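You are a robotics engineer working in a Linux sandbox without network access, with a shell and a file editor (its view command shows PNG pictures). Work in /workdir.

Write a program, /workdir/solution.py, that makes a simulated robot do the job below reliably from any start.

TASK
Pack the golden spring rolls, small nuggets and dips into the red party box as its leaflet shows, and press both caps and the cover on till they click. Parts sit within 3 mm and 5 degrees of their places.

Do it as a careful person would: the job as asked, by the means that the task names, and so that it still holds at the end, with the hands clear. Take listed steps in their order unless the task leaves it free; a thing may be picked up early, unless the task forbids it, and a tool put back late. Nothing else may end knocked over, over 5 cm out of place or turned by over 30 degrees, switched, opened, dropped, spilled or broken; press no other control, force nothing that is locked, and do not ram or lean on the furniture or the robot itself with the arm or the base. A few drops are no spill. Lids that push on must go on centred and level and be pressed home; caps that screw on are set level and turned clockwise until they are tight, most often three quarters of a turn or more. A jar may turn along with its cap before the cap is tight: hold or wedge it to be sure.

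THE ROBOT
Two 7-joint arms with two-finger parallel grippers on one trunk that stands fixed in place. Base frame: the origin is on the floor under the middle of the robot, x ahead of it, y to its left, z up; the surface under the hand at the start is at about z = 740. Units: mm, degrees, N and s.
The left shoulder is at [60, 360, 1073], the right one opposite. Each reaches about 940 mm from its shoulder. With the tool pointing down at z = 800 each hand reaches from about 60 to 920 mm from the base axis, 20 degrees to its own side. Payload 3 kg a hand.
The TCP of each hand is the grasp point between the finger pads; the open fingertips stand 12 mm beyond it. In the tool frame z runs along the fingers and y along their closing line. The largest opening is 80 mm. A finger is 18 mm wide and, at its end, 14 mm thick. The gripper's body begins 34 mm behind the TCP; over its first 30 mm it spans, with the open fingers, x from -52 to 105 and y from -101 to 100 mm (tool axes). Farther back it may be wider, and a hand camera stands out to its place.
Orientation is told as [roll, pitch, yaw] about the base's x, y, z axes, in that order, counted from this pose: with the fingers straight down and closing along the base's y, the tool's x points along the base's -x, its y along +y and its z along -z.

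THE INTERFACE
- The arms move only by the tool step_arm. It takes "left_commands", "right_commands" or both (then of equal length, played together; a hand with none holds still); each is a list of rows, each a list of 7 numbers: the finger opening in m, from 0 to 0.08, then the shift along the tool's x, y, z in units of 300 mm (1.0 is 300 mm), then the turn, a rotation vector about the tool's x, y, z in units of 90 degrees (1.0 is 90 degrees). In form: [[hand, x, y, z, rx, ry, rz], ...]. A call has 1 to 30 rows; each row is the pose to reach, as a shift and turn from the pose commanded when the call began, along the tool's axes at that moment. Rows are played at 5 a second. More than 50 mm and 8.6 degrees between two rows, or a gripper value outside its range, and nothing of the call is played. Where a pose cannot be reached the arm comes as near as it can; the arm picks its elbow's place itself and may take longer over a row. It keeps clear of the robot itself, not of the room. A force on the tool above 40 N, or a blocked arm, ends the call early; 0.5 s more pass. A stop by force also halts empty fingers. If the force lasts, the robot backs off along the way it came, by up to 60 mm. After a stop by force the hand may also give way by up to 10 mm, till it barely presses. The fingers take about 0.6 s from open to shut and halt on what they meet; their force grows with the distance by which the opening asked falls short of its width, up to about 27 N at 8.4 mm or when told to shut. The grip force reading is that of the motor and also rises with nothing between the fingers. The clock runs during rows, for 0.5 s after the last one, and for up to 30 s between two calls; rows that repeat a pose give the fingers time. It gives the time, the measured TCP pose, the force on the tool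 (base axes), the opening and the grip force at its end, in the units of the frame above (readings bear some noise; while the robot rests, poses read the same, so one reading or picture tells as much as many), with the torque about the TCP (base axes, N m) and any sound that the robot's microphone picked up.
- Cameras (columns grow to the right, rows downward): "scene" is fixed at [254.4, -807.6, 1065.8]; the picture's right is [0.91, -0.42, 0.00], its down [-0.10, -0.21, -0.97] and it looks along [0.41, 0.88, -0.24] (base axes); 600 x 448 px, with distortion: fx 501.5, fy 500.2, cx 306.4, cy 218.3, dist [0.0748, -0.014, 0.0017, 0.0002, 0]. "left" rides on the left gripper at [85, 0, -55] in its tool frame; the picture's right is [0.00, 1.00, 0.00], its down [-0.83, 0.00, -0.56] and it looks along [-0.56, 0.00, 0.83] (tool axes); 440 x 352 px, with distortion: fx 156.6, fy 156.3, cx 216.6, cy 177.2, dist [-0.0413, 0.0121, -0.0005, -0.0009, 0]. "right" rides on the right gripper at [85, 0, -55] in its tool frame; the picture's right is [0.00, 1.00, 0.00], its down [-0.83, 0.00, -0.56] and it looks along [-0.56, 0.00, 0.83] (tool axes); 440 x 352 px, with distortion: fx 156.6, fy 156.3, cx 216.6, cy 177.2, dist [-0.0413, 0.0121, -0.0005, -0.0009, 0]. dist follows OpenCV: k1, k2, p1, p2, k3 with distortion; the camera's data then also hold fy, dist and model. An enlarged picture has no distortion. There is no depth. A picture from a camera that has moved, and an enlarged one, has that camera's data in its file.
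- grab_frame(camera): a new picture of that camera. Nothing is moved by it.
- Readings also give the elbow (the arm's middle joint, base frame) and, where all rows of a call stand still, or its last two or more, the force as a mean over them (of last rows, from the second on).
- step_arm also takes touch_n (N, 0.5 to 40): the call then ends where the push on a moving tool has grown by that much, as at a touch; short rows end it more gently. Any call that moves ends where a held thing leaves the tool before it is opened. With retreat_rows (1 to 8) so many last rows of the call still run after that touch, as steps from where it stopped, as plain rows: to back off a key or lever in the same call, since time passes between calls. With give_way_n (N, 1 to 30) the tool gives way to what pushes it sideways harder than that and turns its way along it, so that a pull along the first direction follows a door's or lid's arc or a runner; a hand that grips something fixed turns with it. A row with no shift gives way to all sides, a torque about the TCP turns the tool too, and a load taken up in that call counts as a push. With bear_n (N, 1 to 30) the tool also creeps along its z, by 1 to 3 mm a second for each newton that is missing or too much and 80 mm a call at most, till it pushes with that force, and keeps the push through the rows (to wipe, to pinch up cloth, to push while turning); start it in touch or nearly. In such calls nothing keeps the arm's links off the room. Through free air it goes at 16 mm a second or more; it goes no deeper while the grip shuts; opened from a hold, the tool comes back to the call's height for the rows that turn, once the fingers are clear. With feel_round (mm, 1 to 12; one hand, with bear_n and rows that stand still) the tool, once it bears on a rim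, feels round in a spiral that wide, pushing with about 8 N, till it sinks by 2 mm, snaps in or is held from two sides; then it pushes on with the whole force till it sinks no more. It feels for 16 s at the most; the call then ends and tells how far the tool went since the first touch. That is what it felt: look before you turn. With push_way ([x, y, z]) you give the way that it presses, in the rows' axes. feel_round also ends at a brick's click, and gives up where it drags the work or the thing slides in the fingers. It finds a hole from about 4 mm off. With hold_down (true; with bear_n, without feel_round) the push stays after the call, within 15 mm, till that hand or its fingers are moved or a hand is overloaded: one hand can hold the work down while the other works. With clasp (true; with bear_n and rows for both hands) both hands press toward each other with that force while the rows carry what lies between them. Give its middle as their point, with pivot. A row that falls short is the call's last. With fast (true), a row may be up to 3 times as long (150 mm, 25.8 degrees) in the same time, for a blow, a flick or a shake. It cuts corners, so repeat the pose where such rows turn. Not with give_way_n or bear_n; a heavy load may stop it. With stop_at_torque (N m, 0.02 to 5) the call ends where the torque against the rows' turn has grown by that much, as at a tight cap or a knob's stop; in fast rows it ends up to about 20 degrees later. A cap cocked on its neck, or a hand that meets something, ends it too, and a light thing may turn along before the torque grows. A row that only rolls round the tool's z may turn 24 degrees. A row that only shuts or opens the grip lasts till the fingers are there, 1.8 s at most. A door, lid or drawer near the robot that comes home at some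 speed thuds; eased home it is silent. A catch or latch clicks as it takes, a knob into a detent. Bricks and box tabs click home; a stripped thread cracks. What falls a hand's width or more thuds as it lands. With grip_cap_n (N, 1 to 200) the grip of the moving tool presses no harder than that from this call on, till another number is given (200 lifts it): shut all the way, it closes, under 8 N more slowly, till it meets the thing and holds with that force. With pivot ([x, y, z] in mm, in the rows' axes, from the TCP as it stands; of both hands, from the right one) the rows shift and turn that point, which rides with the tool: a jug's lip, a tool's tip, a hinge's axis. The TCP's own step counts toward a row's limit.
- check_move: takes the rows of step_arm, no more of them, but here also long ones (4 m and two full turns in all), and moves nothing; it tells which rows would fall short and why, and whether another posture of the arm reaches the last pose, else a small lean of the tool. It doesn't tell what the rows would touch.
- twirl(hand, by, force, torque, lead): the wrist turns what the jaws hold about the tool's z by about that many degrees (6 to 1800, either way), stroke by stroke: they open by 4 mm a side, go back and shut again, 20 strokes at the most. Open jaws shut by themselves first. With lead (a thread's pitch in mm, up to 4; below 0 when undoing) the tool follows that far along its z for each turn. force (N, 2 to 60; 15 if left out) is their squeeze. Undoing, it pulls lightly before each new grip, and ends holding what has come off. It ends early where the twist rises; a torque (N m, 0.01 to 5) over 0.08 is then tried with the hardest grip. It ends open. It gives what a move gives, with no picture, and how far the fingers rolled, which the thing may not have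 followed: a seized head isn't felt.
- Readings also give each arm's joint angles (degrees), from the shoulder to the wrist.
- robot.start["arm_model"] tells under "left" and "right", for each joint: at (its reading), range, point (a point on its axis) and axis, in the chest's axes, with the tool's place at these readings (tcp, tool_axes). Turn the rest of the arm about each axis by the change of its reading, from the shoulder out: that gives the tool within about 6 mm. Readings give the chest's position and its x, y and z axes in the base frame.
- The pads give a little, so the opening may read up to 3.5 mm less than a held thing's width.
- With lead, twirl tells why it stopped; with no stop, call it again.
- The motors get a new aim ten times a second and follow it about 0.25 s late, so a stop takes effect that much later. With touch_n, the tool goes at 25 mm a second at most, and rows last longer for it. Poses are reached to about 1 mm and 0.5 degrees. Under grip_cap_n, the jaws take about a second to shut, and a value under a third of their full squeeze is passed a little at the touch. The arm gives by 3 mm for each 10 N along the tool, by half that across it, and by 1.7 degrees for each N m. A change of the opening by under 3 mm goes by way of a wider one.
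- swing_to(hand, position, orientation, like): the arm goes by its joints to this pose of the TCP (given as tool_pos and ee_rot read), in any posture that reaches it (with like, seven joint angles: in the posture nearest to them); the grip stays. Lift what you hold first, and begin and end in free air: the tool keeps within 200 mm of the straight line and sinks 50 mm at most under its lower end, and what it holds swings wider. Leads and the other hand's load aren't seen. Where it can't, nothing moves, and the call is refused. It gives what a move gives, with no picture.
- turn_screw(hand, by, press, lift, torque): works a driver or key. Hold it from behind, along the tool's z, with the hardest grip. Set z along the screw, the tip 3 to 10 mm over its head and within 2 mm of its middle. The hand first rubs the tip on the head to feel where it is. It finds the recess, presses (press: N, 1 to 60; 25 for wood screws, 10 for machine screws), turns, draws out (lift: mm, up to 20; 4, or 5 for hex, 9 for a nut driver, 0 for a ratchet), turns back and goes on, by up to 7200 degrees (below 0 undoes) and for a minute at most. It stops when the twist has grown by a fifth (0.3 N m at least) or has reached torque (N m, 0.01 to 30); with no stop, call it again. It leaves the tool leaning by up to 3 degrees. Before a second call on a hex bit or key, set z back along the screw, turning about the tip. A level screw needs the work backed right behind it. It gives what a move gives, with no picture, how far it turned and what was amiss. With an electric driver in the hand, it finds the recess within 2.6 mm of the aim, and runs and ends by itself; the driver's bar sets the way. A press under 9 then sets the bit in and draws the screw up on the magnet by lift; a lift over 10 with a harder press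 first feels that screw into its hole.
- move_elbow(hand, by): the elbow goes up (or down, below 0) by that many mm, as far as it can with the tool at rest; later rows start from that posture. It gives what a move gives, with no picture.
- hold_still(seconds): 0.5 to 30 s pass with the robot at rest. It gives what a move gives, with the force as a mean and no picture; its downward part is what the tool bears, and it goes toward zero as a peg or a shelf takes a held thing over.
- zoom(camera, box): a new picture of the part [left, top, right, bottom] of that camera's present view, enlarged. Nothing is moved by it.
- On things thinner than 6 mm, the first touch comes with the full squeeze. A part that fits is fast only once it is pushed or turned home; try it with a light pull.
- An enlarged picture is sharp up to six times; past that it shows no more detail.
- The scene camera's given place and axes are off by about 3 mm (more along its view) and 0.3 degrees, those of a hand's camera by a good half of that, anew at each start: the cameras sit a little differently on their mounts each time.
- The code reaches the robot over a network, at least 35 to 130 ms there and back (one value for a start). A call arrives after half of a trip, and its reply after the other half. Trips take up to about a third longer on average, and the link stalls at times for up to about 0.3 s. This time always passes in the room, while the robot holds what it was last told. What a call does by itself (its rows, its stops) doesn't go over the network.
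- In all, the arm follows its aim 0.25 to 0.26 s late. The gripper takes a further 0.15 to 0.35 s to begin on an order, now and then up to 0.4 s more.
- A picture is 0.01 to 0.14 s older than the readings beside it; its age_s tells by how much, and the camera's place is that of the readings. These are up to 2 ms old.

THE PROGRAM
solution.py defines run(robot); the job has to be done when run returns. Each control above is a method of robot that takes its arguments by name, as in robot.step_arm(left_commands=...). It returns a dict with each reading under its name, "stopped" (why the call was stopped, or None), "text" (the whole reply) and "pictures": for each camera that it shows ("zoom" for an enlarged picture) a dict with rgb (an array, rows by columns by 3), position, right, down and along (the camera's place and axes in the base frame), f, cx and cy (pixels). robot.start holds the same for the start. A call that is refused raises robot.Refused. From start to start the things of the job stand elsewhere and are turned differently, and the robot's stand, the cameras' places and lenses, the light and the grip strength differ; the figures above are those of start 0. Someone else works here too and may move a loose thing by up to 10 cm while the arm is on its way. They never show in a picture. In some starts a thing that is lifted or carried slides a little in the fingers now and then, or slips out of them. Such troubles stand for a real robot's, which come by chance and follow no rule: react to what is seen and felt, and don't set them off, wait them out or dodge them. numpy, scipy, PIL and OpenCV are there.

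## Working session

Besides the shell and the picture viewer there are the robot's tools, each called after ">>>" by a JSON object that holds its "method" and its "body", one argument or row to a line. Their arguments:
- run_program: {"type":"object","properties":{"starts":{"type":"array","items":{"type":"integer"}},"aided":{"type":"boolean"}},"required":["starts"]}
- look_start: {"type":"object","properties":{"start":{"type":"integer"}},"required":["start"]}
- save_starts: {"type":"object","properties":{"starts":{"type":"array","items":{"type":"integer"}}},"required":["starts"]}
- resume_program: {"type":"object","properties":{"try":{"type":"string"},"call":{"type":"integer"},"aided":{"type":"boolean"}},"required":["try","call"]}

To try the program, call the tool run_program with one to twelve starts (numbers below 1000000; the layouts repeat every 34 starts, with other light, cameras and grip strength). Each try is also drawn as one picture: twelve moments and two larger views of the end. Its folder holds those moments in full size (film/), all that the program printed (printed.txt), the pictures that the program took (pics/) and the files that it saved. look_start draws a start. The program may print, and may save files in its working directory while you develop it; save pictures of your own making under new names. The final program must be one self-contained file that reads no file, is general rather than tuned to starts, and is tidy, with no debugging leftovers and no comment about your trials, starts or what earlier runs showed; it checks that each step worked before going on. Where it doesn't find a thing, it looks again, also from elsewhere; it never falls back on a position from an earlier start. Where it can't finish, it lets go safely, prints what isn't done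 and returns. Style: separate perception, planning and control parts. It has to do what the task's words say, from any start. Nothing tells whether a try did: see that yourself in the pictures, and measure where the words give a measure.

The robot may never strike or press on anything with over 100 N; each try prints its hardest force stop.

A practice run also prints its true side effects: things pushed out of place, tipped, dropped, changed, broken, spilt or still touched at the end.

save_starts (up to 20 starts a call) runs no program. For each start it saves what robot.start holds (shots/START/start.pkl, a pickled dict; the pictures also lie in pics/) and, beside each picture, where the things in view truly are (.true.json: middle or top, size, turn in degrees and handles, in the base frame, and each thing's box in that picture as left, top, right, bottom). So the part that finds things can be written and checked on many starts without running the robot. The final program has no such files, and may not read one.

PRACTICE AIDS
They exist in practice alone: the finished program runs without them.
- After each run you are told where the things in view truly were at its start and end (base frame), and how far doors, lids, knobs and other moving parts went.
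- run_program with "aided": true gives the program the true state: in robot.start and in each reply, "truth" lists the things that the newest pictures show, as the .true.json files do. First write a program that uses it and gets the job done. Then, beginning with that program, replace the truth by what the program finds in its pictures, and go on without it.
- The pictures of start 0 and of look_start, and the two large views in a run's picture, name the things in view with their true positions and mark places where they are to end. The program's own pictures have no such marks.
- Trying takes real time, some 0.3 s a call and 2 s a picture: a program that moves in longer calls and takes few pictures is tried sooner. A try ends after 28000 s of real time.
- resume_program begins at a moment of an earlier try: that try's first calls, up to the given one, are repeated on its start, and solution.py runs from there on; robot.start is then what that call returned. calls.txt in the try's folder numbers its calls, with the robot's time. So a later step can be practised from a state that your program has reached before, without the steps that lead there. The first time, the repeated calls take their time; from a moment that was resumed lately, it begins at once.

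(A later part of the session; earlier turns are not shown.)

```bash
cd /workdir && cat src/c_parts.py
```

```text
# =====================================================================================
# Perception: the parts
# =====================================================================================
# A part's frame lies in the middle of its underside; the fingers close along its y axis.


def line_edge(start, end, high, channel, pitch=3.0):
    start, end = np.array(start, float), np.array(end, float)
    count = max(2, round(np.linalg.norm(end - start) / pitch))
    each = np.ones((count, 1))
    return Edge(np.linspace(start, end, count), each * unit(end - start), each * high, channel)


def arc_edge(radius, z, channel, towards=(1, 0), half=180.0):
    """An arc about the z axis, `half` degrees to both sides of a direction, with the channel higher inside."""
    angle = np.arctan2(towards[1], towards[0]) + np.radians(np.arange(-half + 2.5, half, 5))
    out = np.stack([np.cos(angle), np.sin(angle), 0 * angle], 1)
    return Edge(radius * out + (0, 0, z), np.cross((0, 0, 1), out), -out, channel)


def silhouette(outline, profile, eye):
    """Where a body ends as seen from the eye, from its widest outline and its (inset, height) profile."""
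    inset, height = np.array(profile, float).T
    options = outline.points[:, None] + inset[:, None] * outline.high[:, None] + height[:, None] * (0, 0, 1)
    rays = options - eye
    widest = ((rays * outline.high[:, None]).sum(-1) / np.minimum(rays[..., 2], -1)).argmax(1)
    return outline._replace(points=options[np.arange(len(options)), widest])


def rounded(depth, height, power=2.0):
    """Profile of a side that is rounded over its whole height."""
    level = np.sin(np.radians(np.linspace(-90, 90, 19)))
    return np.stack([depth * (1 - (1 - abs(level) ** power) ** (1 / power)), height * (1 + level) / 2], 1)


def sides(half_x, half_y, z, channel, corner, pitch=3.0, inward=True):
    """The two long and the two short sides of a rectangle, without its corners."""
    x, y, sign = half_x - corner, half_y - corner, -1 if inward else 1
    return ([line_edge((-x, s * half_y, z), (x, s * half_y, z), (0, sign * s, 0), channel, pitch) for s in (-1, 1)]
            + [line_edge((s * half_x, -y, z), (s * half_x, y, z), (sign * s, 0, 0), channel, pitch) for s in (-1, 1)])


def box_edges(eye):
    """The rim's inner edge, from the black inside to the red rim."""
    return sides(150, 85, 52, "red", 10, inward=False)


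def divider_edges(eye, channel):
    """The top's long edges, against the background or the divider's own face, and its ends."""
    faces = [line_edge((-79, s * 1.8, 44), (79, s * 1.8, 44), (0, -s, 0), "green" if s * eye[1] > 4 else channel)
             for s in (-1, 1)]
    corners = [(0, 3), (0, 41), (0.4, 42.5), (1.5, 43.6), (3, 44)]
    ends = [line_edge((s * 84.5, -0.9, 0), (s * 84.5, 0.9, 0), (-s, 0, 0), channel, 0.3) for s in (-1, 1)]
    return faces + [silhouette(end, corners, eye) for end in ends]


def plate_edges(eye):
    """The outline of a divider that has fallen over, seen from either of its faces."""
    edges = sides(84.5, 22, 0, "gilt", 5)
    for edge in edges:
        rim_shows = (eye - edge.points[0]) @ edge.high[0] < 0
        edge.points[:, 2] = 0.0 if rim_shows == (eye[2] > 0) else 3.5
    return edges


def rack_edges(eye, channel):
    """The rods, and the tops of the toothed plates that they join."""
    edges = []
    for s in (-1, 1):
        for x in (-70.3, 0, 70.3):
            for first, last in ((-52, -31), (-21, 21), (31, 52)):
                rod = line_edge((x + 1.25 * s, first, 1), (x + 1.25 * s, last, 1), (-s, 0, 0), channel, 2.0)
                edges.append(silhouette(rod, rounded(1.25, 2.5), eye))
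        for y, inward in ((28.2, -s), (23.8, s)):
            top = line_edge((-77, s * y, 0), (77, s * y, 0), (0, inward, 0), channel, 2.0)
            top.points[:, 2] = np.interp(abs(wrap(top.points[:, 0], 38)), [2, 10], [18, 8])
            edges.append(top)
    return edges


def on_wood_or_black(edges_of, channel):
    """A part's edge models for the table, where a hue sets it off, and for the box, where brightness does."""
    return partial(edges_of, channel=channel), partial(edges_of, channel="green")


# The six cuts of nugget and the four folds of roll: tenths of a mm from the middle to the outline, every
# 15 degrees. The rolls' outlines are shortened 3.5 times.
NUGGET_CUTS = (
    "239 249 248 229 231 201 175 189 215 222 234 237 246 231 197 191 205 197 191 171 195 216 215 245",
    "243 243 251 236 223 200 170 188 172 210 254 244 252 246 247 247 208 184 191 195 191 188 218 262",
    "263 245 251 254 242 200 181 157 182 216 222 215 248 241 224 197 190 202 199 207 228 241 226 209",
    "260 246 247 243 205 179 176 190 216 225 255 241 240 220 210 203 195 186 185 176 212 227 230 238",
    "237 245 252 243 253 191 187 202 229 257 248 229 226 256 197 180 165 187 205 208 201 205 256 252",
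    "266 263 242 196 162 176 181 216 215 215 214 254 236 243 242 238 221 204 179 175 179 216 212 218",
)
ROLL_FOLDS = (
    "147 152 165 192 179 158 144 157 171 190 163 151 146 148 160 194 170 153 143 145 171 193 162 149",
    "137 142 157 183 165 140 138 139 177 181 158 144 137 139 154 186 159 144 133 148 161 185 154 140",
    "141 147 164 190 178 156 150 152 168 187 164 147 141 145 162 191 181 152 151 147 168 190 162 145",
    "135 140 156 186 159 153 144 144 170 184 155 139 135 141 157 182 163 143 136 147 167 184 158 141",
)


def food_edges(radii, turn, stretch, height):
    """Edge model of a fried piece with this outline, as it lies or turned by half a turn."""
    angle = np.arange(0, 360, 15)
    corners = np.array(radii.split(), float) / 10 * np.exp(1j * np.radians(angle + turn))
    dense = np.interp(np.arange(0, 360, 3), angle, corners, period=360)
    points = np.stack([stretch * dense.real, dense.imag, 0 * dense.real], 1)
    along = unit(np.roll(points, -3, 0) - np.roll(points, 3, 0))
    outline = Edge(points, along, np.cross((0, 0, 1), along) * (stretch ** -0.5, 1, 1), "warm")
    return lambda eye: [silhouette(outline, rounded(12, height, 2.4), eye)]


def food_shapes(outlines, stretch, height):
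    return tuple(food_edges(radii, turn, stretch, height) for radii in outlines for turn in (0, 180))


def cup_edges(eye):
    """Both edges of the white rim."""
    inner = arc_edge(23.5, 32, "blue")
    return [arc_edge(25.25, 32, "blue"), inner._replace(high=-inner.high)]


def cap_edges(eye):
    """The top's edge: against the background, and against the cap's own skirt where that shows."""
    skirt = np.degrees(np.arccos(min(28.2 / max(np.hypot(*eye[:2]), 1), 1)))
    return [arc_edge(28.2, 10, "leafy", -eye, 180 - skirt), arc_edge(28.2, 10, "green", eye, 0.8 * skirt)]


def cover_edges(eye):
    """Both edges of the top of the red frame."""
    return sides(157, 92, 10.2, "ruddy", 14) + sides(148, 83, 10.2, "ruddy", 10, inward=False)


def frame(half_x, half_y, outer, inner):
    """Stamp test for the band that lies between two distances from a rectangle's outline."""
    return lambda x, y: (np.maximum(x - half_x, y - half_y) <= outer) & (np.maximum(x - half_x, y - half_y) > inner)


def oval(half_x, half_y, outer, inner):
    def inside(x, y, margin):
        return np.hypot(x / (half_x + margin), y / (half_y + margin)) <= 1
    return lambda x, y: inside(x, y, outer) & ~(inside(x, y, inner) & (inner > 0))


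def rack_wires(x, y, half):
    return ((abs(y - 26) <= half) & (x < 78)) | ((np.minimum(x, abs(x - 70)) <= half) & (y < 54))


# size: length, width, height. shapes: the edge models that a part of this kind may have. proof: the share of a
# model's edges that must be found. rest: how far over the table such a part is laid out.
# For the search: the colour, the height at which it shows, stamps of where it must and must not show,
# the map's grain, the turn after which the part looks alike (0 if round) and the least score of a find.
Part = namedtuple("Part", "name size shapes proof rest colour face on off grain period likeness")

BOX = Part("box", (340, 176, 52), (box_edges,), 0.6, 0,
           "is black", 52, frame(150, 85, 0, -9), frame(150, 85, 9, 0), 3.0, 180, 0.35)
DIVIDER = Part("divider", (169, 3.5, 44), on_wood_or_black(divider_edges, "gilt"), 0.6, 6,
               "is gold", 44, frame(84, 1.7, 0, -9), frame(84, 1.7, 8, 2.5), 1.5, 180, 0.35)
FALLEN = Part("fallen divider", (169, 44, 3.5), (plate_edges,), 0.75, 25,
              "is gold", 1.75, frame(84, 22, 0, -30), frame(84, 22, 12, 2), 3.0, 180, 0.25)
RACK = Part("rack", (156, 109, 18), on_wood_or_black(rack_edges, "pale"), 0.6, 0,
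            "is steel", 9, lambda x, y: rack_wires(x, y, 2), lambda x, y: rack_wires(x, y, 12) & ~rack_wires(x, y, 6),
            1.5, 180, 0.25)
ROLL = Part("roll", (100, 29, 23), food_shapes(ROLL_FOLDS, 3.5, 23), 0.7, 4,
            "is food", 13, frame(49, 13, 0, -20), frame(49, 13, 9, 3), 2.0, 180, 0.5)
NUGGET = Part("nugget", (50, 39, 21), food_shapes(NUGGET_CUTS, 1, 21), 0.62, 4,
              "is food", 12, oval(24, 19, 0, 0), oval(24, 19, 9, 3), 1.5, 180, 0.55)
MUSTARD = Part("mustard dip", (50, 50, 32), (cup_edges,), 0.7, 0,
               "is mustard", 27, oval(21, 21, 0, 0), oval(21, 21, 11, 3), 1.5, 0, 0.4)
CHILI = MUSTARD._replace(name="chili dip", colour="is chili")
CAP = Part("cap", (56, 56, 10), (cap_edges,), 0.7, 0,
           "is green", 8, oval(27, 27, 0, 0), oval(27, 27, 10, 4), 1.5, 0, 0.55)
COVER = Part("cover", (350, 184, 34), (cover_edges,), 0.6, 0,
             "is red", 11, frame(157, 92, 0, -9),
             lambda x, y: frame(157, 92, 12, 4)(x, y) | frame(157, 92, -13, -21)(x, y), 3.0, 180, 0.35)


def measure(views, part, guess, sigma=(10, 10, 0, 0, 0, 10), span=(4, 4, 0, 0, 0, 3), shapes=None, tolerance=0.8):
    """Fits a part near a guessed pose; gives the fit and the shape that suits best."""
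    if span is not None:
        span = np.array(span) * (1, 1, 1, 1, 1, (part.period > 0) * max(250 / part.size[0], 1))
    sigma = np.array(sigma) * (1, 1, 1, 1, 1, part.period > 0)
    fits = [(fit_edges(views, shape, guess, sigma, span, tolerance), shape) for shape in shapes or part.shapes]
    return max(fits, key=lambda pair: pair[0].support)


def stood_up(way):
    """A divider's own frame within that of the fallen divider, with one or the other long edge on top."""
    return pose(0, 22 * way, 1.75) @ twist([0, 0, 0, 90 * way, 0, 0])


def measure_fallen(views, guess):
    """Fits a divider that may lie or lean anyhow; its frame is turned so that its z points upward."""
    plate = search_in_space(views, FALLEN, guess, (12, 12, 12, 30, 12, 12))
    if plate[2, 2] < 0:
        plate = plate @ twist([0, 0, 3.5, 180, 0, 0])
    fit, _ = measure(views, FALLEN, plate, (5, 5, 5, 5, 5, 5), None, tolerance=1.5)
    if abs(fit.pose[2, 1]) < 0.9:
        return fit
    upright = stood_up(-np.sign(fit.pose[2, 1]))
    by_its_top, _ = measure(views, DIVIDER, fit.pose @ upright, (3, 3, 3, 0, 2, 2), None)
    return fit._replace(pose=by_its_top.pose @ inv(upright))


def stands(plate):
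    """Whether a divider, given in its frame as a fallen one, stands upright and low, as in a slot."""
    return abs(plate[2, 1]) > np.cos(np.radians(6)) and plate[2, 3] < TABLE + 31


def footing(part, height):
    """The level at which a part stands, from its measured height: as laid out, on the table, or on the tray."""
    if part is DIVIDER:  # it stays upright only in its stand
        return TABLE + part.rest
    level = TABLE + min((part.rest, 0, 4), key=lambda level: abs(height - TABLE - level) - (level == part.rest))
    return level if height < level + 5 else height


def ring_end(view, box):
    """Positive if the cup rings lie toward the box's x, negative if they lie the other way."""
    def contrast(x):
        total = 0.0
        for y in (-42.5, 42.5):
            ring = [view.sample("green", view.project(apply(box @ pose(x, y), arc_edge(radius, 10, "").points)))
                    for radius in (15, 21, 23, 25, 27, 29)]
            total += np.median(ring[0] / np.min(ring[1:], 0))
        return total
    return contrast(118) - contrast(-118)
```

```bash
cd /workdir && cat src/e_plan.py src/f_hand.py src/dev.py src/x_grip.py
```

```text
# =====================================================================================
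# Planning
# =====================================================================================

SHOULDER = {"left": np.array([60, 360, 1073.0]), "right": np.array([60, -360, 1073.0])}
OTHER = {"left": "right", "right": "left"}
WRIST = {"left": -45.0, "right": 45.0}  # the hand's heading, counted from the arm's, in the middle of its range
PARKED = {"left": tool_at(430, 450, 1000), "right": tool_at(430, -450, 1000)}
POSTURE = [-13, -24, 0, 154, 0, 49, -13]  # the joints of a parked arm with its elbow up
RIM = TABLE + 52
CLEAR = 860.0  # at this height of the TCP, whatever is held passes over the box
BACK = 872.0  # beyond this, a hand that grasps would brush the leaflet
WORKTOP = (np.array([695.0, 100.0]), np.array([325.0, 540.0]))  # middle and half size of the area that is searched
STATIONS = ((530, -250), (780, -250), (780, 100), (530, 100), (530, 440), (780, 440))  # from where it is surveyed

# height: of the TCP over the part's underside. opening: on the way in. force: the squeeze. width: the gap when held.
# let_go: the opening that frees it. stance: the opening at which the fingertips stand on it, if it can be slid.
Grip = namedtuple("Grip", "height opening force width let_go stance")
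GRIPS = {
    DIVIDER: Grip(41, 14, 20, 3.5, 14, None),
    FALLEN: Grip(10, 55, 15, 42.5, 60, 0),
    RACK: Grip(19, 66, 15, 55.9, 59.5, 38),
    ROLL: Grip(20, 34, 8, 27.7, 33, 0),
    NUGGET: Grip(19.5, 50, 8, 37.6, 46, 0),
    MUSTARD: Grip(36, 62, 8, 49.7, 53.2, 40),
    CHILI: Grip(36, 62, 8, 49.7, 53.2, 40),
    CAP: Grip(16, 68, 15, 55.8, 59.2, 0),
    COVER: Grip(29, 30, 25, 13.7, 30, None),
}
FOOD, LIDS = (ROLL, NUGGET), (CAP, COVER)
TAPS = [(0, 0)] + [tap for d in (1.8, 3.6) for tap in ((d, 0), (-d, 0), (0, d), (0, -d))]  # tried where a part catches

# The leaflet's steps, in the box's frame: x runs toward the end with the cup rings, z counts from the table.
# A round part's turn only sets the way that the fingers come in. drop: how far over its place a part is let go,
# where the fingers have no room beside it.
Place = namedtuple("Place", "part x y z yaw drop", defaults=[0.0])
LEAFLET = (
    [Place(DIVIDER, x, 0, 4, 90) for x in (82, -32)]
    + [Place(RACK, -91.9, 0, 4, 90)]
    + [Place(ROLL, -91.9, y, 11.5, 0, drop) for y, drop in ((57, 34), (19, 16), (-19, 16), (-57, 34))]
    + [Place(NUGGET, x, y, 4, 90, 37) for y in (56.7, 0, -56.7) for x in (-2.6, 52.6)]
    + [Place(MUSTARD, 116.9, 42.5, 4, 146, 7), Place(CHILI, 116.9, -42.5, 4, 214, 7)]
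    + [Place(CAP, 116.9, 42.5, 30, 146), Place(CAP, 116.9, -42.5, 30, 214)]
    + [Place(COVER, 0, 0, 44, 0)]
)


def seat_of(place, box):
    return box @ pose(place.x, place.y, place.z, place.yaw)


def misfit(offset):
    """How far a part is off its place, as a share of the 3 mm and 5 degrees that are allowed."""
    return max(np.hypot(*offset[:2, 3]) / 3, abs(yaw_of(offset)) / 5)


def bearing(side, point):
    """Heading from a shoulder to a point."""
    return float(np.degrees(np.arctan2(point[1] - SHOULDER[side][1], point[0] - SHOULDER[side][0])))


def winding(side, tool):
    """How far the last joint is turned from its middle at a tool pose; it can go 164 degrees either way."""
    return wrap(yaw_of(tool) - bearing(side, tool[:3, 3]) - WRIST[side])


def stretch(side, tool):
    """Distance from the shoulder to the wrist at a tool pose."""
    axis = tool[:3, 2]
    flange = tool[:3, 3] - 207 * axis - SHOULDER[side]
    along = flange @ axis
    return float(np.hypot(along, np.linalg.norm(flange - along * axis) - 88))


def swivel(side, tool, elbow):
    """How far the elbow is swung out from its highest place, about the line from the shoulder to the wrist."""
    line = tool[:3, 3] - 207 * tool[:3, 2] - SHOULDER[side]
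    bent, upright = unit(np.cross(line, [elbow - SHOULDER[side], (0, 0, 1)]))
    return float(np.degrees(np.arccos(np.clip(bent @ upright, -1, 1))))


def slack(side, tool):
    """How far the arm is from full stretch at a tool pose; below 0 where it cannot take the pose."""
    return -999.0 if abs(winding(side, tool)) > 157 else 712 - stretch(side, tool)


def route(side, start, goal):
    """Waypoints of a straight way, on which the hand turns the way round that its last joint allows."""
    def state(tool):
        lean = untwist(inv(pose(*tool[:3, 3], yaw_of(tool))) @ tool @ DOWN)[3:]
        return np.r_[tool[:3, 3], bearing(side, tool[:3, 3]) + WRIST[side] + winding(side, tool), lean]

    def within_reach(tool):
        inward = unit(SHOULDER[side][:2] - tool[:2, 3])
        while stretch(side, tool) > longest:
            tool = shifted(tool, *inward)
        return tool

    a, b = state(start), state(goal)
    longest = max(700.0, stretch(side, start), stretch(side, goal)) + 0.1
    count = int(max(np.linalg.norm((b - a)[:3]) / 39, np.linalg.norm((b - a)[3:]) / 7.5)) + 1
    return [within_reach(pose(*s[:4]) @ twist([0, 0, 0, *s[4:]]) @ DOWN) for s in np.linspace(a, b, count + 1)[1:]]


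def sight(point, heading, distance, slant, pitch):
    """Tool pose that puts the camera at a distance from a point, `slant` degrees behind its vertical."""
    eye = apply(pose(*point, heading), distance * np.array([-np.sin(np.radians(slant)), 0, np.cos(np.radians(slant))]))
    tool = tool_at(0, 0, 0, heading, pitch)
    return shifted(tool, *(eye - apply(tool, MOUNT[:3, 3])))


def plan_look(point, distance, favourite, heading=0.0):
    """The hand and the tool pose for as steep a view of a point as can be had."""
    for scale, (slant, pitch) in product((1, 1.5), ((0, 20), (8, 10), (18, 0), (28, 0), (38, -10), (48, -15))):
        tool = sight(point, heading, scale * distance / np.cos(np.radians(slant)), slant, pitch)
        for side in sorted(SHOULDER, key=lambda side: side != favourite):
            if slack(side, tool) > 12 and overhang(tool) < 800:
                return side, tool
    return None


def plan_calibration(side, box):
    """Tool poses from which the box shows at different headings, distances and slants."""
    way = 1 if side == "right" else -1
    tools = [tool_at(*apply(box, (x, y, z)), heading, pitch) for x, y, z, heading, pitch in
             ((0, 0, 260, 0, 15), (0, 10, 130, 0, 15), (0, -20, 150, 0, -15), (20, 0, 190, -70 * way, 15),
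              (20, 0, 190, 90 * way, 15), (200 * way, 0, 260, 0, 0))]
    return [tool for tool in tools if slack(side, tool) > 5]


def overhang(tool):
    """How far the hand's body stands out toward the back of the table, where the leaflet leans."""
    corners = apply(tool, [(-52, -45, -34), (-52, 45, -34), (0, -101, -34), (0, 101, -34), (105, 0, -34)])
    return (corners[:, 0] - 0.58 * (corners[:, 2] - TABLE)).max()


Transfer = namedtuple("Transfer", "side source grasp goal")


def plan_transfer(part, source, goal, lean=0.0, failed=()):
    """The hand and the grasp, in the part's frame, that take a part from one pose to another most easily.

    A round part may be grasped from any side; the tool poses of failed grasps are avoided. A leaning grasp
    reaches farther; it keeps the part's heading.
    """
    turns = [(0, flip) for flip in (0, 180)]
    if not part.period:
        turns = [(yaw - flip - yaw_of(source), flip) for yaw in range(-180, 180, 10) for flip in (0, 180)]
    options = []
    for side in SHOULDER:
        for turn, flip in turns:
            start, grasp = source @ pose(yaw=turn), tool_at(0, 0, GRIPS[part].height + lean / 10, flip, lean)
            end = pose(*goal[:3, 3], yaw_of(start)) if lean else goal
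            tools = [start @ grasp, end @ grasp]
            room = min(slack(side, shifted(tool, dz=dz)) for tool in tools for dz in (0, 60))
            first, last = (winding(side, tool) + WRIST[side] for tool in tools)
            ease = min(room, 40) - 0.05 * (abs(first) + abs(last - first)) - 2 * max(overhang(tools[0]) - 800, 0)
            tried = sum(apart(tool, tools[0]) < 10 and abs(wrap(yaw_of(tool) - yaw_of(tools[0]), 180)) < 25
                        for tool in failed)
            if room > 2:
                options.append(((room if lean else ease) - 50 * tried, Transfer(side, start, grasp, end)))
    return max(options, key=lambda option: option[0])[1] if options else None


def plan_fetch(part, source, goal, failed):
    """A transfer with a leaning grasp, for a part that lies too far off for an upright one."""
    leans = (10, 15, 20, 25, 30) if source[0, 3] < BACK - 22 else (30,) if source[0, 3] < BACK else ()
    return next(filter(None, (plan_transfer(part, source, goal, lean, failed) for lean in leans)), None)


Rescue = namedtuple("Rescue", "side part source grasp")


def plan_rescue(plate, failed):
    """The hand and the grasp for a fallen divider: by its faces if it is still upright, else across one end.

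    The fingers must point fairly straight down, with neither the hand's sides nor its camera dipping far.
    """
    holds = [(DIVIDER, stood_up(way), 0) for way in (1, -1)] + [(FALLEN, np.eye(4), along) for along in (62, 52)]
    options = []
    for side, (part, turn, along), flip in product(SHOULDER, holds, (0, 180)):
        source, grasp = plate @ turn @ pose(yaw=flip), tool_at(along, 0, GRIPS[part].height, 180)
        tool = source @ grasp
        camera_rise, side_rise, finger_rise, height = tool[2]
        room = min(slack(side, shifted(tool, dz=dz)) for dz in (0, 60))
        tried = sum(apart(other, tool) < 6 for other in failed)
        if room > 2 and tried < 2 and finger_rise < -0.75 and abs(side_rise) < 0.4 and camera_rise > -0.35:
            options.append((min(room, 40) + height + along - 50 * tried, Rescue(side, part, source, grasp)))
    return max(options, key=lambda option: option[0])[1] if options else None


def plan_handover(giver, offset):
    """Where the giving hand offers a fallen divider; then, in that hand's frame, the divider and the other hand.

    The divider points away from the robot and each hand leans to its own side, so that their bodies stay apart.
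    The end far from the new grasp would catch most easily, so it is reckoned to stand out a little farther.
    """
    way = 1 if giver == "left" else -1
    offer = pose(560, 0, 960) @ twist([0, 0, 0, -45 * way, 0, 0]) @ inv(offset)
    divider = offset @ stood_up(way)
    return offer, divider @ pose(x=0.8), divider @ tool_at(inv(offset)[0, 3] - 112, 0, GRIPS[DIVIDER].height)


Stroke = namedtuple("Stroke", "side start goal opening")


def plan_draw(part, where):
    """A stroke of the leaning fingertips that draws a part from the back of the table toward a shoulder."""
    side = min(SHOULDER, key=lambda side: np.linalg.norm(where[:2, 3] - SHOULDER[side][:2]))
    facing = pose(*where[:3, 3], bearing(side, where[:3, 3]) + 180)
    stance = GRIPS[part].stance or 0
    start = facing @ tool_at(0 if stance else 0.4 * part.size[1], 0, part.size[2] + 15, 0, 40)
    return Stroke(side, start, shifted(start, *facing[:2, 0] * max(where[0, 3] - BACK + 10, 20)), stance)


def plan_nudge(part, start, goal):
    """A stroke of the upright fingertips that slides a part from one pose to another."""
    stance = GRIPS[part].stance
    touches = [tool_at(0, 0, part.size[2] + TIP, flip + (0 if stance else 90)) for flip in (0, 180)]
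    strokes = [Stroke(side, start @ touch, goal @ touch, stance) for side in SHOULDER for touch in touches]
    return max(strokes, key=lambda s: min(slack(s.side, s.start), 40) - 0.05 * abs(winding(s.side, s.start)))


def plan_shove(plate, box):
    """A stroke that slides a fallen divider sideways, away from the wall that leaves the fingers no room."""
    start = pose(*plate[:3, 3], yaw_of(plate))
    return plan_nudge(FALLEN, start, start @ pose(y=np.copysign(25, (inv(start) @ box)[1, 3])))


# =====================================================================================
# Control: one arm
# =====================================================================================


class Unfinished(Exception):
    """A step that could not be done."""


class Hand:
    """One arm with its gripper and camera."""

    def __init__(self, robot, side):
        self.robot, self.side = robot, side
        self.read(robot.start)
        self.aim = self.pose  # the commanded pose, from which a call's rows count
        self.opening = min(self.gap, 80.0)
        self.clicks = 0
        self.mount = MOUNT
        self.lens = robot.grab_frame(camera=side)["pictures"][side]
        self.balance = white_balance(self.lens["rgb"])

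    def read(self, reply):
        self.pose = np.eye(4)
        self.pose[:3, :3] = Rotation.from_euler("xyz", reply[self.side + "_ee_rot"], degrees=True).as_matrix()
        self.pose = shifted(self.pose @ DOWN, *reply[self.side + "_tool_pos"])
        self.gap = reply[self.side + "_finger_gap"]
        self.force = np.array(reply[self.side + "_force"])
        self.askew = (swivel(self.side, self.pose, reply[self.side + "_elbow"]) > 25
                      or abs(reply[self.side + "_joint angles"][2]) > 70)

    def row(self, goal):
        step = untwist(inv(self.aim) @ goal)
        return [self.opening / 1000, *(step[:3] / 300).tolist(), *(step[3:] / 90).tolist()]

    def play(self, path, **options):
        """Plays up to 30 poses; tells whether the arm went through to the last one."""
        reply = self.robot.step_arm(**{self.side + "_commands": [self.row(p) for p in path]}, **options)
        self.read(reply)
        self.clicks += any(line.startswith("heard") and "snap" in line for line in reply["text"].splitlines())
        short = "out of reach" in reply["text"] and abs(untwist(inv(self.pose) @ path[-1])).max() > 2
        through = not reply["stopped"] and not short
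        self.aim = path[-1] if through and "bear_n" not in options else self.pose
        return through

    def move(self, *goals, step=40.0, opening=None, rest=1, **options):
        """Goes through the goals in straight lines, at most `step` mm a row; tells whether it got there."""
        if opening is not None:
            self.opening = float(np.clip(opening, 0, 80))
        path, here = [], self.aim
        for goal in goals:
            change = untwist(inv(here) @ goal)
            count = int(max(np.linalg.norm(change[:3]) / step, np.linalg.norm(change[3:]) / 8.0)) + 1
            path += [here @ twist(change * k / count) for k in range(1, count + 1)]
            here = goal
        path += [here] * rest
        while path:
            turns = [np.linalg.norm(untwist(inv(self.aim) @ p)[3:]) for p in path[:30]]
            size = next((k for k, turn in enumerate(turns) if turn > 165), len(turns))
            if not self.play(path[:size], **options):
                return False
            path = path[size:]
        return True

    def travel(self, goal, **options):
        """Goes to a pose by way of a height at which nothing stands."""
        start, end = raised(self.aim, CLEAR), raised(goal, CLEAR)
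        return self.move(start, *route(self.side, start, end), goal, rest=2, **options)

    def park(self):
        """Draws the hand back from the table and sets the elbow up, which wanders as the arm works."""
        parked = PARKED[self.side]
        if apart(self.pose, parked) < 20 and not self.askew:
            return
        if not any(self.travel(parked) or apart(self.pose, parked) < 100 for _ in range(2)):
            raise Unfinished("the %s hand could not be drawn back" % self.side)
        self.read(self.robot.swing_to(hand=self.side, position=parked[:3, 3].tolist(), orientation=[0, 0, 0],
                                      like=POSTURE))
        self.aim = self.pose

    def rise(self):
        """Goes straight up, gently at first."""
        self.move(shifted(self.aim, dz=24), step=8, rest=0)
        self.move(raised(self.aim, CLEAR), rest=0)

    def settle(self, goal, within=0.45):
        """Takes out what is left of the arm's error at a goal in free air."""
        for _ in range(4):
            error = untwist(inv(self.pose) @ goal)
            if np.linalg.norm(error[:2]) < within and abs(error[2]) < 2 * within and np.linalg.norm(error[3:]) < 0.4:
                break
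            self.aim = goal @ twist(-0.8 * error)
            self.move(goal)

    def descend(self, goal, height, beyond=0.0, touch=3.0, **options):
        """Comes straight down on a goal from a height over it, till it touches; gives how far short it ended."""
        above = shifted(goal, dz=height)
        if not self.move(raised(self.aim, above[2, 3]), above, rest=2, **options):
            return np.inf
        self.settle(above)
        if self.move(shifted(goal, dz=-beyond), step=3, touch_n=touch) and not beyond:
            self.settle(goal)
        log('  descend', untwist(inv(goal) @ self.pose), self.force)  # DEV
        return self.pose[2, 3] - goal[2, 3]

    def press(self, clicks, limit):
        """Presses down, a little harder each time, till a further click is heard; tells whether one was."""
        for _ in range(20):
            if self.clicks > clicks or abs(self.force[2]) > limit:
                break
            self.move(shifted(self.aim, dz=-1.0), rest=2)
            log('    press', self.pose[:3, 3], self.force)  # DEV
        return self.clicks > clicks

    def wipe(self, goal):
        """Goes level to a goal while the fingertips bear lightly on what is under them; gives the height there."""
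        step = max(apart(self.aim, goal) / 20, 1)
        self.move(at_height(goal, self.aim[2, 3]), step=step, rest=4, bear_n=4, push_way=(-self.aim[2, :3]).tolist())
        return self.pose[2, 3]

    def fingers(self, opening, **options):
        if not self.move(opening=opening, rest=4, **options):
            self.move(rest=4)

    def grip(self, grip):
        """Shuts the fingers; tells whether they stand as far apart as the part is wide."""
        self.fingers(0, grip_cap_n=grip.force)
        log('  gap', self.gap, self.force)  # DEV
        return abs(self.gap - grip.width) < min(3.5, 0.6 * grip.width)

    def look(self, at=None, zoom=1.0):
        """A picture, enlarged about a point if one is given."""
        if at is None:
            picture = self.robot.grab_frame(camera=self.side)["pictures"][self.side]
        else:
            whole = View(self.lens, self.pose, self.mount, self.gap, self.balance)
            size = np.array(whole.rgb.shape[1::-1])
            middle = np.clip(whole.project(at), size / zoom / 2, size - size / zoom / 2)
            box = np.round(np.r_[middle - size / zoom / 2, middle + size / zoom / 2]).astype(int).tolist()
            picture = self.robot.zoom(camera=self.side, box=box)["pictures"]["zoom"]
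        return View(picture, self.pose, self.mount, self.gap, self.balance)

    def look_over(self, point, radius):
        """A picture that takes in a circle about a point."""
        zoom = np.linalg.norm(apply(self.pose, self.mount[:3, 3]) - point) / radius * 1.12
        return self.look(point, min(zoom, 5.0)) if zoom > 1.15 else self.look()


# ---- development harness
import pickle as _pk, time as _time
np.set_printoptions(precision=1, suppress=True, linewidth=200)
DEV = dict(n=0, tag='', truth=[], t=0, call=0)
_logf = open('log.txt', 'w')
_jf = open('joints.txt', 'w')
def log(*a):
    print('[%d %.0f]' % (DEV['call'], DEV['t']), *a, file=_logf); _logf.flush()
class Spy:
    def __init__(s, r): s._r = r; s.start = r.start; s.Refused = r.Refused; DEV['truth'] = r.start.get('truth', [])
    def __getattr__(s, n):
        f = getattr(s._r, n)
        def g(**k):
            r = f(**k); DEV['call'] += 1
            DEV['t'] = r.get('t', DEV['t'])
            if r.get('pictures'): DEV['truth'] = r.get('truth', []); DEV['pic'] = list(r['pictures'].values())[0]
            for sd in ('left', 'right'):
                if sd + '_commands' in k or k.get('hand') == sd:
                    print(DEV['call'], sd, *r[sd + '_joint angles'], *r[sd + '_elbow'], *r[sd + '_tool_pos'], *r[sd + '_ee_rot'], n, file=_jf); _jf.flush()
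            if n != 'check_move':
                odd = [l for l in r['text'].split('\n') if not l.startswith(('left_', 'right_', 'chest', 't: ', 'left joints', 'right joints', 'stops so far', 'hardest press', 'taken', 'truth')) and ' times; it has' not in l]
                odd = [o.replace('the force on the tool changed by as much as was asked; the commanded pose', 'TOUCH')[:40 if 'as much as was asked' in o else 220] for o in odd]
                if odd: log('   !', odd)
            return r
        return g
_look = Hand.look
def _look2(self, *a, **k):
    v = _look(self, *a, **k); DEV['n'] += 1; v.name = 'v%03d' % DEV['n']
    pic = {k: x for k, x in DEV['pic'].items() if k != 'rgb'}
    _pk.dump(dict(pic=pic, tool=v.tool, mount=self.mount, gap=v.gap, side=self.side, tag=DEV['tag'], truth=DEV['truth'], call=DEV['call'], balance=self.balance, extra=DEV.pop('extra', None)), open(v.name + '.pkl', 'wb'))
    cv2.imwrite(v.name + '.png', DEV['pic']['rgb'][:, :, ::-1])
    return v
Hand.look = _look2
def tpose(t): return pose(*t['centre'], t['yaw'])
def truths(name): return [t for t in DEV['truth'] if name in t['name']]
def p4(T): return np.r_[T[:3, 3], yaw_of(T)].round(1)
_NAME = {'roll': 'spring', 'mustard dip': 'mustard', 'chili dip': 'chili', 'box': 'party box'}
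def versus(part, T, full=False):
    c = [t for t in truths(_NAME.get(part.name, part.name)) if 'stand' not in t['name']]
    if not c: return 'T?'
    t = min(c, key=lambda t: np.linalg.norm(np.array(t['centre']) - T[:3, 3]))
    e = p4(inv(T) @ shifted(tpose(t), dz=-t['size'][2] / 2) @ pose(yaw=90 * (part in (DIVIDER, RACK)))); e[3] = wrap(e[3], 180) * (part.period > 0)
    return 'T%s t%d' % (e, t['tilt'])
def dev_skip(place): return False
def run(robot):
    robot = Spy(robot)
    rng = np.random.default_rng(int(abs(robot.start['left_tool_pos'][0]) * 10))
    p = Packer(robot); s = p.scout
    s.find_box()
    for side in ("right", "left"): s.calibrate(side)
    for part, top in ((DIVIDER, 70), (RACK, 72), (ROLL, 40), (ROLL, 40), (NUGGET, 15), (NUGGET, 15), (COVER, 25)):
        place = [q for q in LEAFLET if q.part is part][0]
        piece = s.find(part)
        plan = plan_transfer(part, piece.pose, seat_of(place, s.box))
        if not plan: continue
        hand = s.use(plan.side)
        hand.travel(plan.source @ plan.grasp @ pose(z=-60 - part.size[0] / 6), opening=80)
        source = s.confirm(piece)
        if source is None: continue
        g = GRIPS[part]
        for dx in [0, rng.uniform(8, top), -rng.uniform(8, top)] + ([rng.choice([-1, 1]) * rng.uniform(8, top)] if top > 50 else []):
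            tool = source @ pose(x=dx) @ plan.grasp
            if hand.descend(tool, 25, opening=g.opening) < 3:
                ok = hand.grip(g)
                DEV['tag'] = 'grip ' + part.name; DEV['extra'] = dict(source=source, dx=dx, shape=part.shapes.index(piece.shape), ok=ok)
                hand.look()
                hand.fingers(g.opening)
            hand.move(shifted(hand.aim, dz=25), step=8)
        hand.rise()
    p.stand_back()
```

```bash
cd /workdir && cat src/g_scout.py
```

```text
# =====================================================================================
# Control: looking for things
# =====================================================================================

Piece = namedtuple("Piece", "part pose shape view")


class Scout:
    """Moves the hands' cameras to find and measure things, and keeps track of the box."""

    def __init__(self, robot):
        self.hands = {side: Hand(robot, side) for side in SHOULDER}
        self.hand = self.hands["right"]
        self.overview, self.surveys = [], 0
        self.leads = {}  # for each kind of part, the poses at which one may lie
        self.missed = {}  # for each kind of part, where one was last missed
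        self.box = None
        self.packed = []

    def use(self, side):
        """Gives the table to one hand and parks the other."""
        self.hands[OTHER[side]].park()
        self.hand = self.hands[side]
        if self.hand.askew:
            log('  ASKEW', side)  # DEV
            self.hand.park()
        return self.hand

    def face(self, point, distance, heading=0.0):
        """Brings a camera over a point; tells whether one could be brought there."""
        plan = plan_look(point, distance, self.hand.side, heading)
        return plan is not None and self.use(plan[0]).travel(plan[1], opening=80)

    def survey(self):
        """Takes pictures of the whole worktop, each time from other places."""
        DEV['tag'] = 'survey'; log('SURVEY')  # DEV
        dx, dy = ((0, 0), (35, -60), (-35, 60))[self.surveys % 3]
        self.overview, self.leads = [], {}
        self.surveys += 1
        for x, y in STATIONS:
            point = np.array([x + dx, y + dy, TABLE + 10])
            self.hand = self.hands["right" if y < 0 else "left"]
            if self.face(point, 290):
                self.overview.append(self.hand.look_over(point, 200))

    def find_box(self):
        for _ in range(3):
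            self.survey()
            for sighting in search(self.overview, BOX, TABLE, *WORKTOP, 2):
                self.face(sighting.pose[:3, 3], 300)
                DEV['tag'] = 'box'  # DEV
                view = self.hand.look()
                fit, _ = measure([view], BOX, sighting.pose, (10, 10, 8, 0, 0, 10), (12, 12, 0, 0, 0, 4), tolerance=2.0)
                log('box', sighting.score, p4(fit.pose), fit.support, ring_end(view, fit.pose))  # DEV
                if fit.support > 0.75:
                    self.box = at_height(fit.pose, TABLE) @ pose(yaw=180 * (ring_end(view, fit.pose) < 0))
                    return
        raise Unfinished("the box was not found")

    def calibrate(self, side):
        """Finds how a hand's camera is mounted, from pictures of the box."""
        for _ in range(3):
            hand, views = self.use(side), []
            DEV['tag'] = 'cal'  # DEV
            for tool in plan_calibration(side, self.box):
                if hand.travel(tool, opening=80):
                    views.append(hand.look())
            if len(views) > 2:
                mount, fit = calibrate(views, self.box)
                log('mount', side, len(views), untwist(inv(MOUNT) @ mount), p4(fit.pose), fit.support)  # DEV
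                if fit.support > 0.7:
                    hand.mount, self.box = mount, at_height(fit.pose, TABLE)
                    return
            self.find_box()
        raise Unfinished("the %s camera could not be calibrated" % side)

    def see_box(self):
        """Tells whether the box's pose is sure: a clear view measures it anew, a partial one can only confirm it."""
        view = self.hand.look()
        near, _ = measure([view], BOX, self.box, (3, 3, 0, 0, 0, 1.5), None)
        wide, _ = measure([view], BOX, self.box, (20, 20, 0, 0, 0, 8), (14, 14, 0, 0, 0, 5))
        fit = wide if wide.support > near.support + 0.05 else near
        log('  box', view.name, p4(inv(self.box) @ fit.pose), '%.2f %.2f' % (near.support, wide.support), fit.spread[[0, 1, 5]] * 10, versus(BOX, fit.pose))  # DEV
        if fit.support > 0.7 and fit.spread[:2].max() < 0.15:
            self.box = fit.pose
            return True
        return fit.support > 0.55 and apart(fit.pose, self.box) < 2.5

    def follow_box(self):
        """Finds the box again from high above, with whatever the hand holds."""
        for heading in (0, 40, -40):
            self.hand.travel(sight(self.box[:3, 3], heading, 330, 8, 10))
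            view = self.hand.look()
            for sighting in search([view], BOX, TABLE, self.box[:2, 3], np.array([130, 130])) + [Sighting(0, self.box)]:
                turn = 180 * (abs(wrap(yaw_of(sighting.pose) - yaw_of(self.box))) > 90)
                fit, _ = measure([view], BOX, sighting.pose @ pose(yaw=turn), span=(8, 8, 0, 0, 0, 3))
                log('  follow box', view.name, p4(inv(self.box) @ fit.pose), '%.2f' % fit.support, fit.spread[[0, 1, 5]] * 10, versus(BOX, fit.pose))  # DEV
                if fit.support > BOX.proof and fit.spread[:2].max() < 0.2:
                    self.box = fit.pose
                    return
        raise Unfinished("the box was lost from sight")

    def in_box(self, where, margin=0.0):
        return (abs(apply(inv(self.box), where[:3, 3])[:2]) - margin < (150, 85)).all()

    def is_packed(self, part, where):
        """Whether what looks like a part at this pose is something that has been packed already."""
        for place in self.packed:
            x, y, _ = abs(apply(inv(seat_of(place, self.box)), where[:3, 3]))
            if x < (part.size[0] / 2 if place.part is part else 12) and y < 12:
                return True
        return False

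    def is_free(self, part, where):
        """Whether a part at this pose can be taken in the plain way.

        A divider in the box counts as fallen, and what looks like one at the box's edge may be the wall.
        """
        return not self.is_packed(part, where) and not (part is DIVIDER and self.in_box(where, 15))

    def has_fallen(self, plate):
        """Whether a divider, given in its frame as a fallen one, is neither in its stand nor packed."""
        return not stands(plate) or (self.in_box(plate) and not self.is_packed(DIVIDER, plate))

    def look_closely(self, part, guess):
        """The part that lies near a guessed pose, or None."""
        middle, span = guess[:3, 3] + (0, 0, part.face), 25.0
        if not self.face(middle, 150 + part.size[0] / 3):
            return None
        DEV['tag'] = 'close ' + part.name  # DEV
        view = self.hand.look_over(middle, part.size[0] / 2 + span)
        for sighting in search([view], part, guess[2, 3], guess[:2, 3], np.array([span, span]), 2):
            fit, shape = measure([view], part, sighting.pose, (10, 10, 3, 0, 0, 10))
            log('  close', part.name, view.name, '%.2f' % sighting.score, p4(fit.pose), '%.2f' % fit.support, part.shapes.index(shape), versus(part, fit.pose))  # DEV
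            if fit.support > part.proof and self.is_free(part, fit.pose):
                return Piece(part, fit.pose, shape, view)
        return None

    def look_around(self, part, where):
        """Looks for a part that has moved, near a pose, and puts what may be it first among the leads."""
        self.missed[part] = where
        if self.face(np.r_[where[:2, 3], TABLE], 260):
            DEV['tag'] = 'around ' + part.name  # DEV
            found = search([self.hand.look()], part, TABLE + part.rest, where[:2, 3], np.array([130, 130]), 6)
            found = sorted((sighting.pose for sighting in found), key=partial(apart, where))
            log('  around', part.name, [p4(f)[:2].tolist() for f in found])  # DEV
            self.leads[part] = found + self.leads.get(part, [])

    def find(self, part):
        """A part of this kind that is not packed yet."""
        for attempt in range(4):
            if attempt:
                self.survey()
                self.follow_box()
            if part not in self.leads:
                found = search(self.overview, part, TABLE + part.rest, *WORKTOP, 8)
                self.leads[part] = sorted((sighting.pose for sighting in found), key=self.in_box)
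                log('sightings', part.name, [(round(float(s.score), 2), *p4(s.pose)[[0, 1]].tolist()) for s in found])  # DEV
            while self.leads[part]:
                guess = self.leads[part].pop(0)
                piece = self.look_closely(part, guess) if self.is_free(part, guess) else None
                if piece:
                    return piece
        raise Unfinished("no %s was found" % part.name)

    def find_fallen(self):
        """The pose of a divider that has fallen over near where one was missed, or None."""
        if DIVIDER not in self.missed:
            return None
        middle = np.r_[self.missed.pop(DIVIDER)[:2, 3], TABLE + FALLEN.rest]
        DEV['tag'] = 'fallen'  # DEV
        steps = ((-60, 0, 0), (40, 90, 0), (40, -90, 0))
        views = [self.hand.look() for step in steps if self.face(middle + step, 240)]
        fits = [measure_fallen(views, sighting.pose) for view in views
                for sighting in search([view], FALLEN, middle[2], middle[:2], np.array([150, 150]), 2)]
        for f in fits: log('  fallen', p4(f.pose), f.pose[2, :3] * 100, '%.2f' % f.support, f.spread * 10, stands(f.pose))  # DEV
        log('  truth', [(t['centre'], t['yaw'], t['tilt']) for t in truths('divider') if 'stand' not in t['name']])  # DEV
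        fits = [f for f in fits if f.support > FALLEN.proof and f.spread.max() < 0.8 and self.has_fallen(f.pose)]
        return max(fits, key=lambda fit: fit.support).pose if fits and len(views) > 1 else None

    def confirm(self, piece):
        """Measures a part once more from where the hand is; gives its pose, or None if it is no longer there."""
        part, shapes, level = piece.part, [piece.shape], (3, 3, 0, 0, 0, 3)
        DEV['tag'] = 'over ' + part.name  # DEV
        views = [self.hand.look_over(piece.pose[:3, 3] + (0, 0, part.face), part.size[0] / 2 + 15), piece.view]
        fit, _ = measure(views, part, piece.pose, (3, 3, 3, 0, 0, 3), None, shapes)
        log('  over z', '%.1f' % fit.pose[2, 3], '%.2f' % fit.spread[2])  # DEV
        fit, _ = measure(views, part, at_height(fit.pose, footing(part, fit.pose[2, 3])), level, None, shapes)
        alone, _ = measure(views[:1], part, fit.pose, level, None, shapes)
        log('  over', views[0].name, p4(fit.pose), '%.2f' % fit.support, versus(part, fit.pose), 'alone %.2f' % alone.support, p4(inv(fit.pose) @ alone.pose))  # DEV
        return fit.pose if alone.support > 0.75 * part.proof and apart(alone.pose, fit.pose) < 2.5 else None

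    def see_cup(self, seat):
        """A cap's seat, moved to where the cup is seen to stand, or None if no cup shows there."""
        view = self.hand.look_over(seat[:3, 3], 45)
        fit, _ = measure([view], MUSTARD, at_height(seat, TABLE + 4), span=(8, 8, 0, 0, 0, 0))
        log('  cup', view.name, p4(inv(seat) @ fit.pose), '%.2f' % fit.support)  # DEV
        return at_height(fit.pose, seat[2, 3]) if fit.support > 0.6 else None

    def inspect(self, place):
        """How the part at a place is set off from it, or None if none is seen there."""
        part = place.part
        DEV['tag'] = 'check ' + part.name  # DEV
        aside = 80 if part is DIVIDER else 0  # from there, a divider that is stuck high seems to stand off its slot
        for heading in (0, 45, -45):
            if not self.face(apply(seat_of(place, self.box), (0, aside, part.face)), 200, heading):
                continue
            if not self.see_box() and part is not COVER:
                self.follow_box()
                continue
            seat = seat_of(place, self.box)
            view = self.hand.look_over(apply(seat, (0, 0, part.face)), part.size[0] / 2 + 20)
            sightings = search([view], part, seat[2, 3], seat[:2, 3], np.array([16, 16]))
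            guesses = [seat] + [sighting.pose for sighting in sightings]
            fit = max((measure([view], part, guess, span=(6, 6, 0, 0, 0, 4))[0] for guess in guesses),
                      key=lambda fit: fit.support)
            offset = inv(seat) @ fit.pose
            log('  CHECK', view.name, p4(offset), '%.2f' % fit.support, len(sightings), versus(part, seat, True))  # DEV
            if fit.support > 0.75 * part.proof:
                return pose(*offset[:2, 3], 0, wrap(yaw_of(offset), part.period) if part.period else 0)
        return None
```

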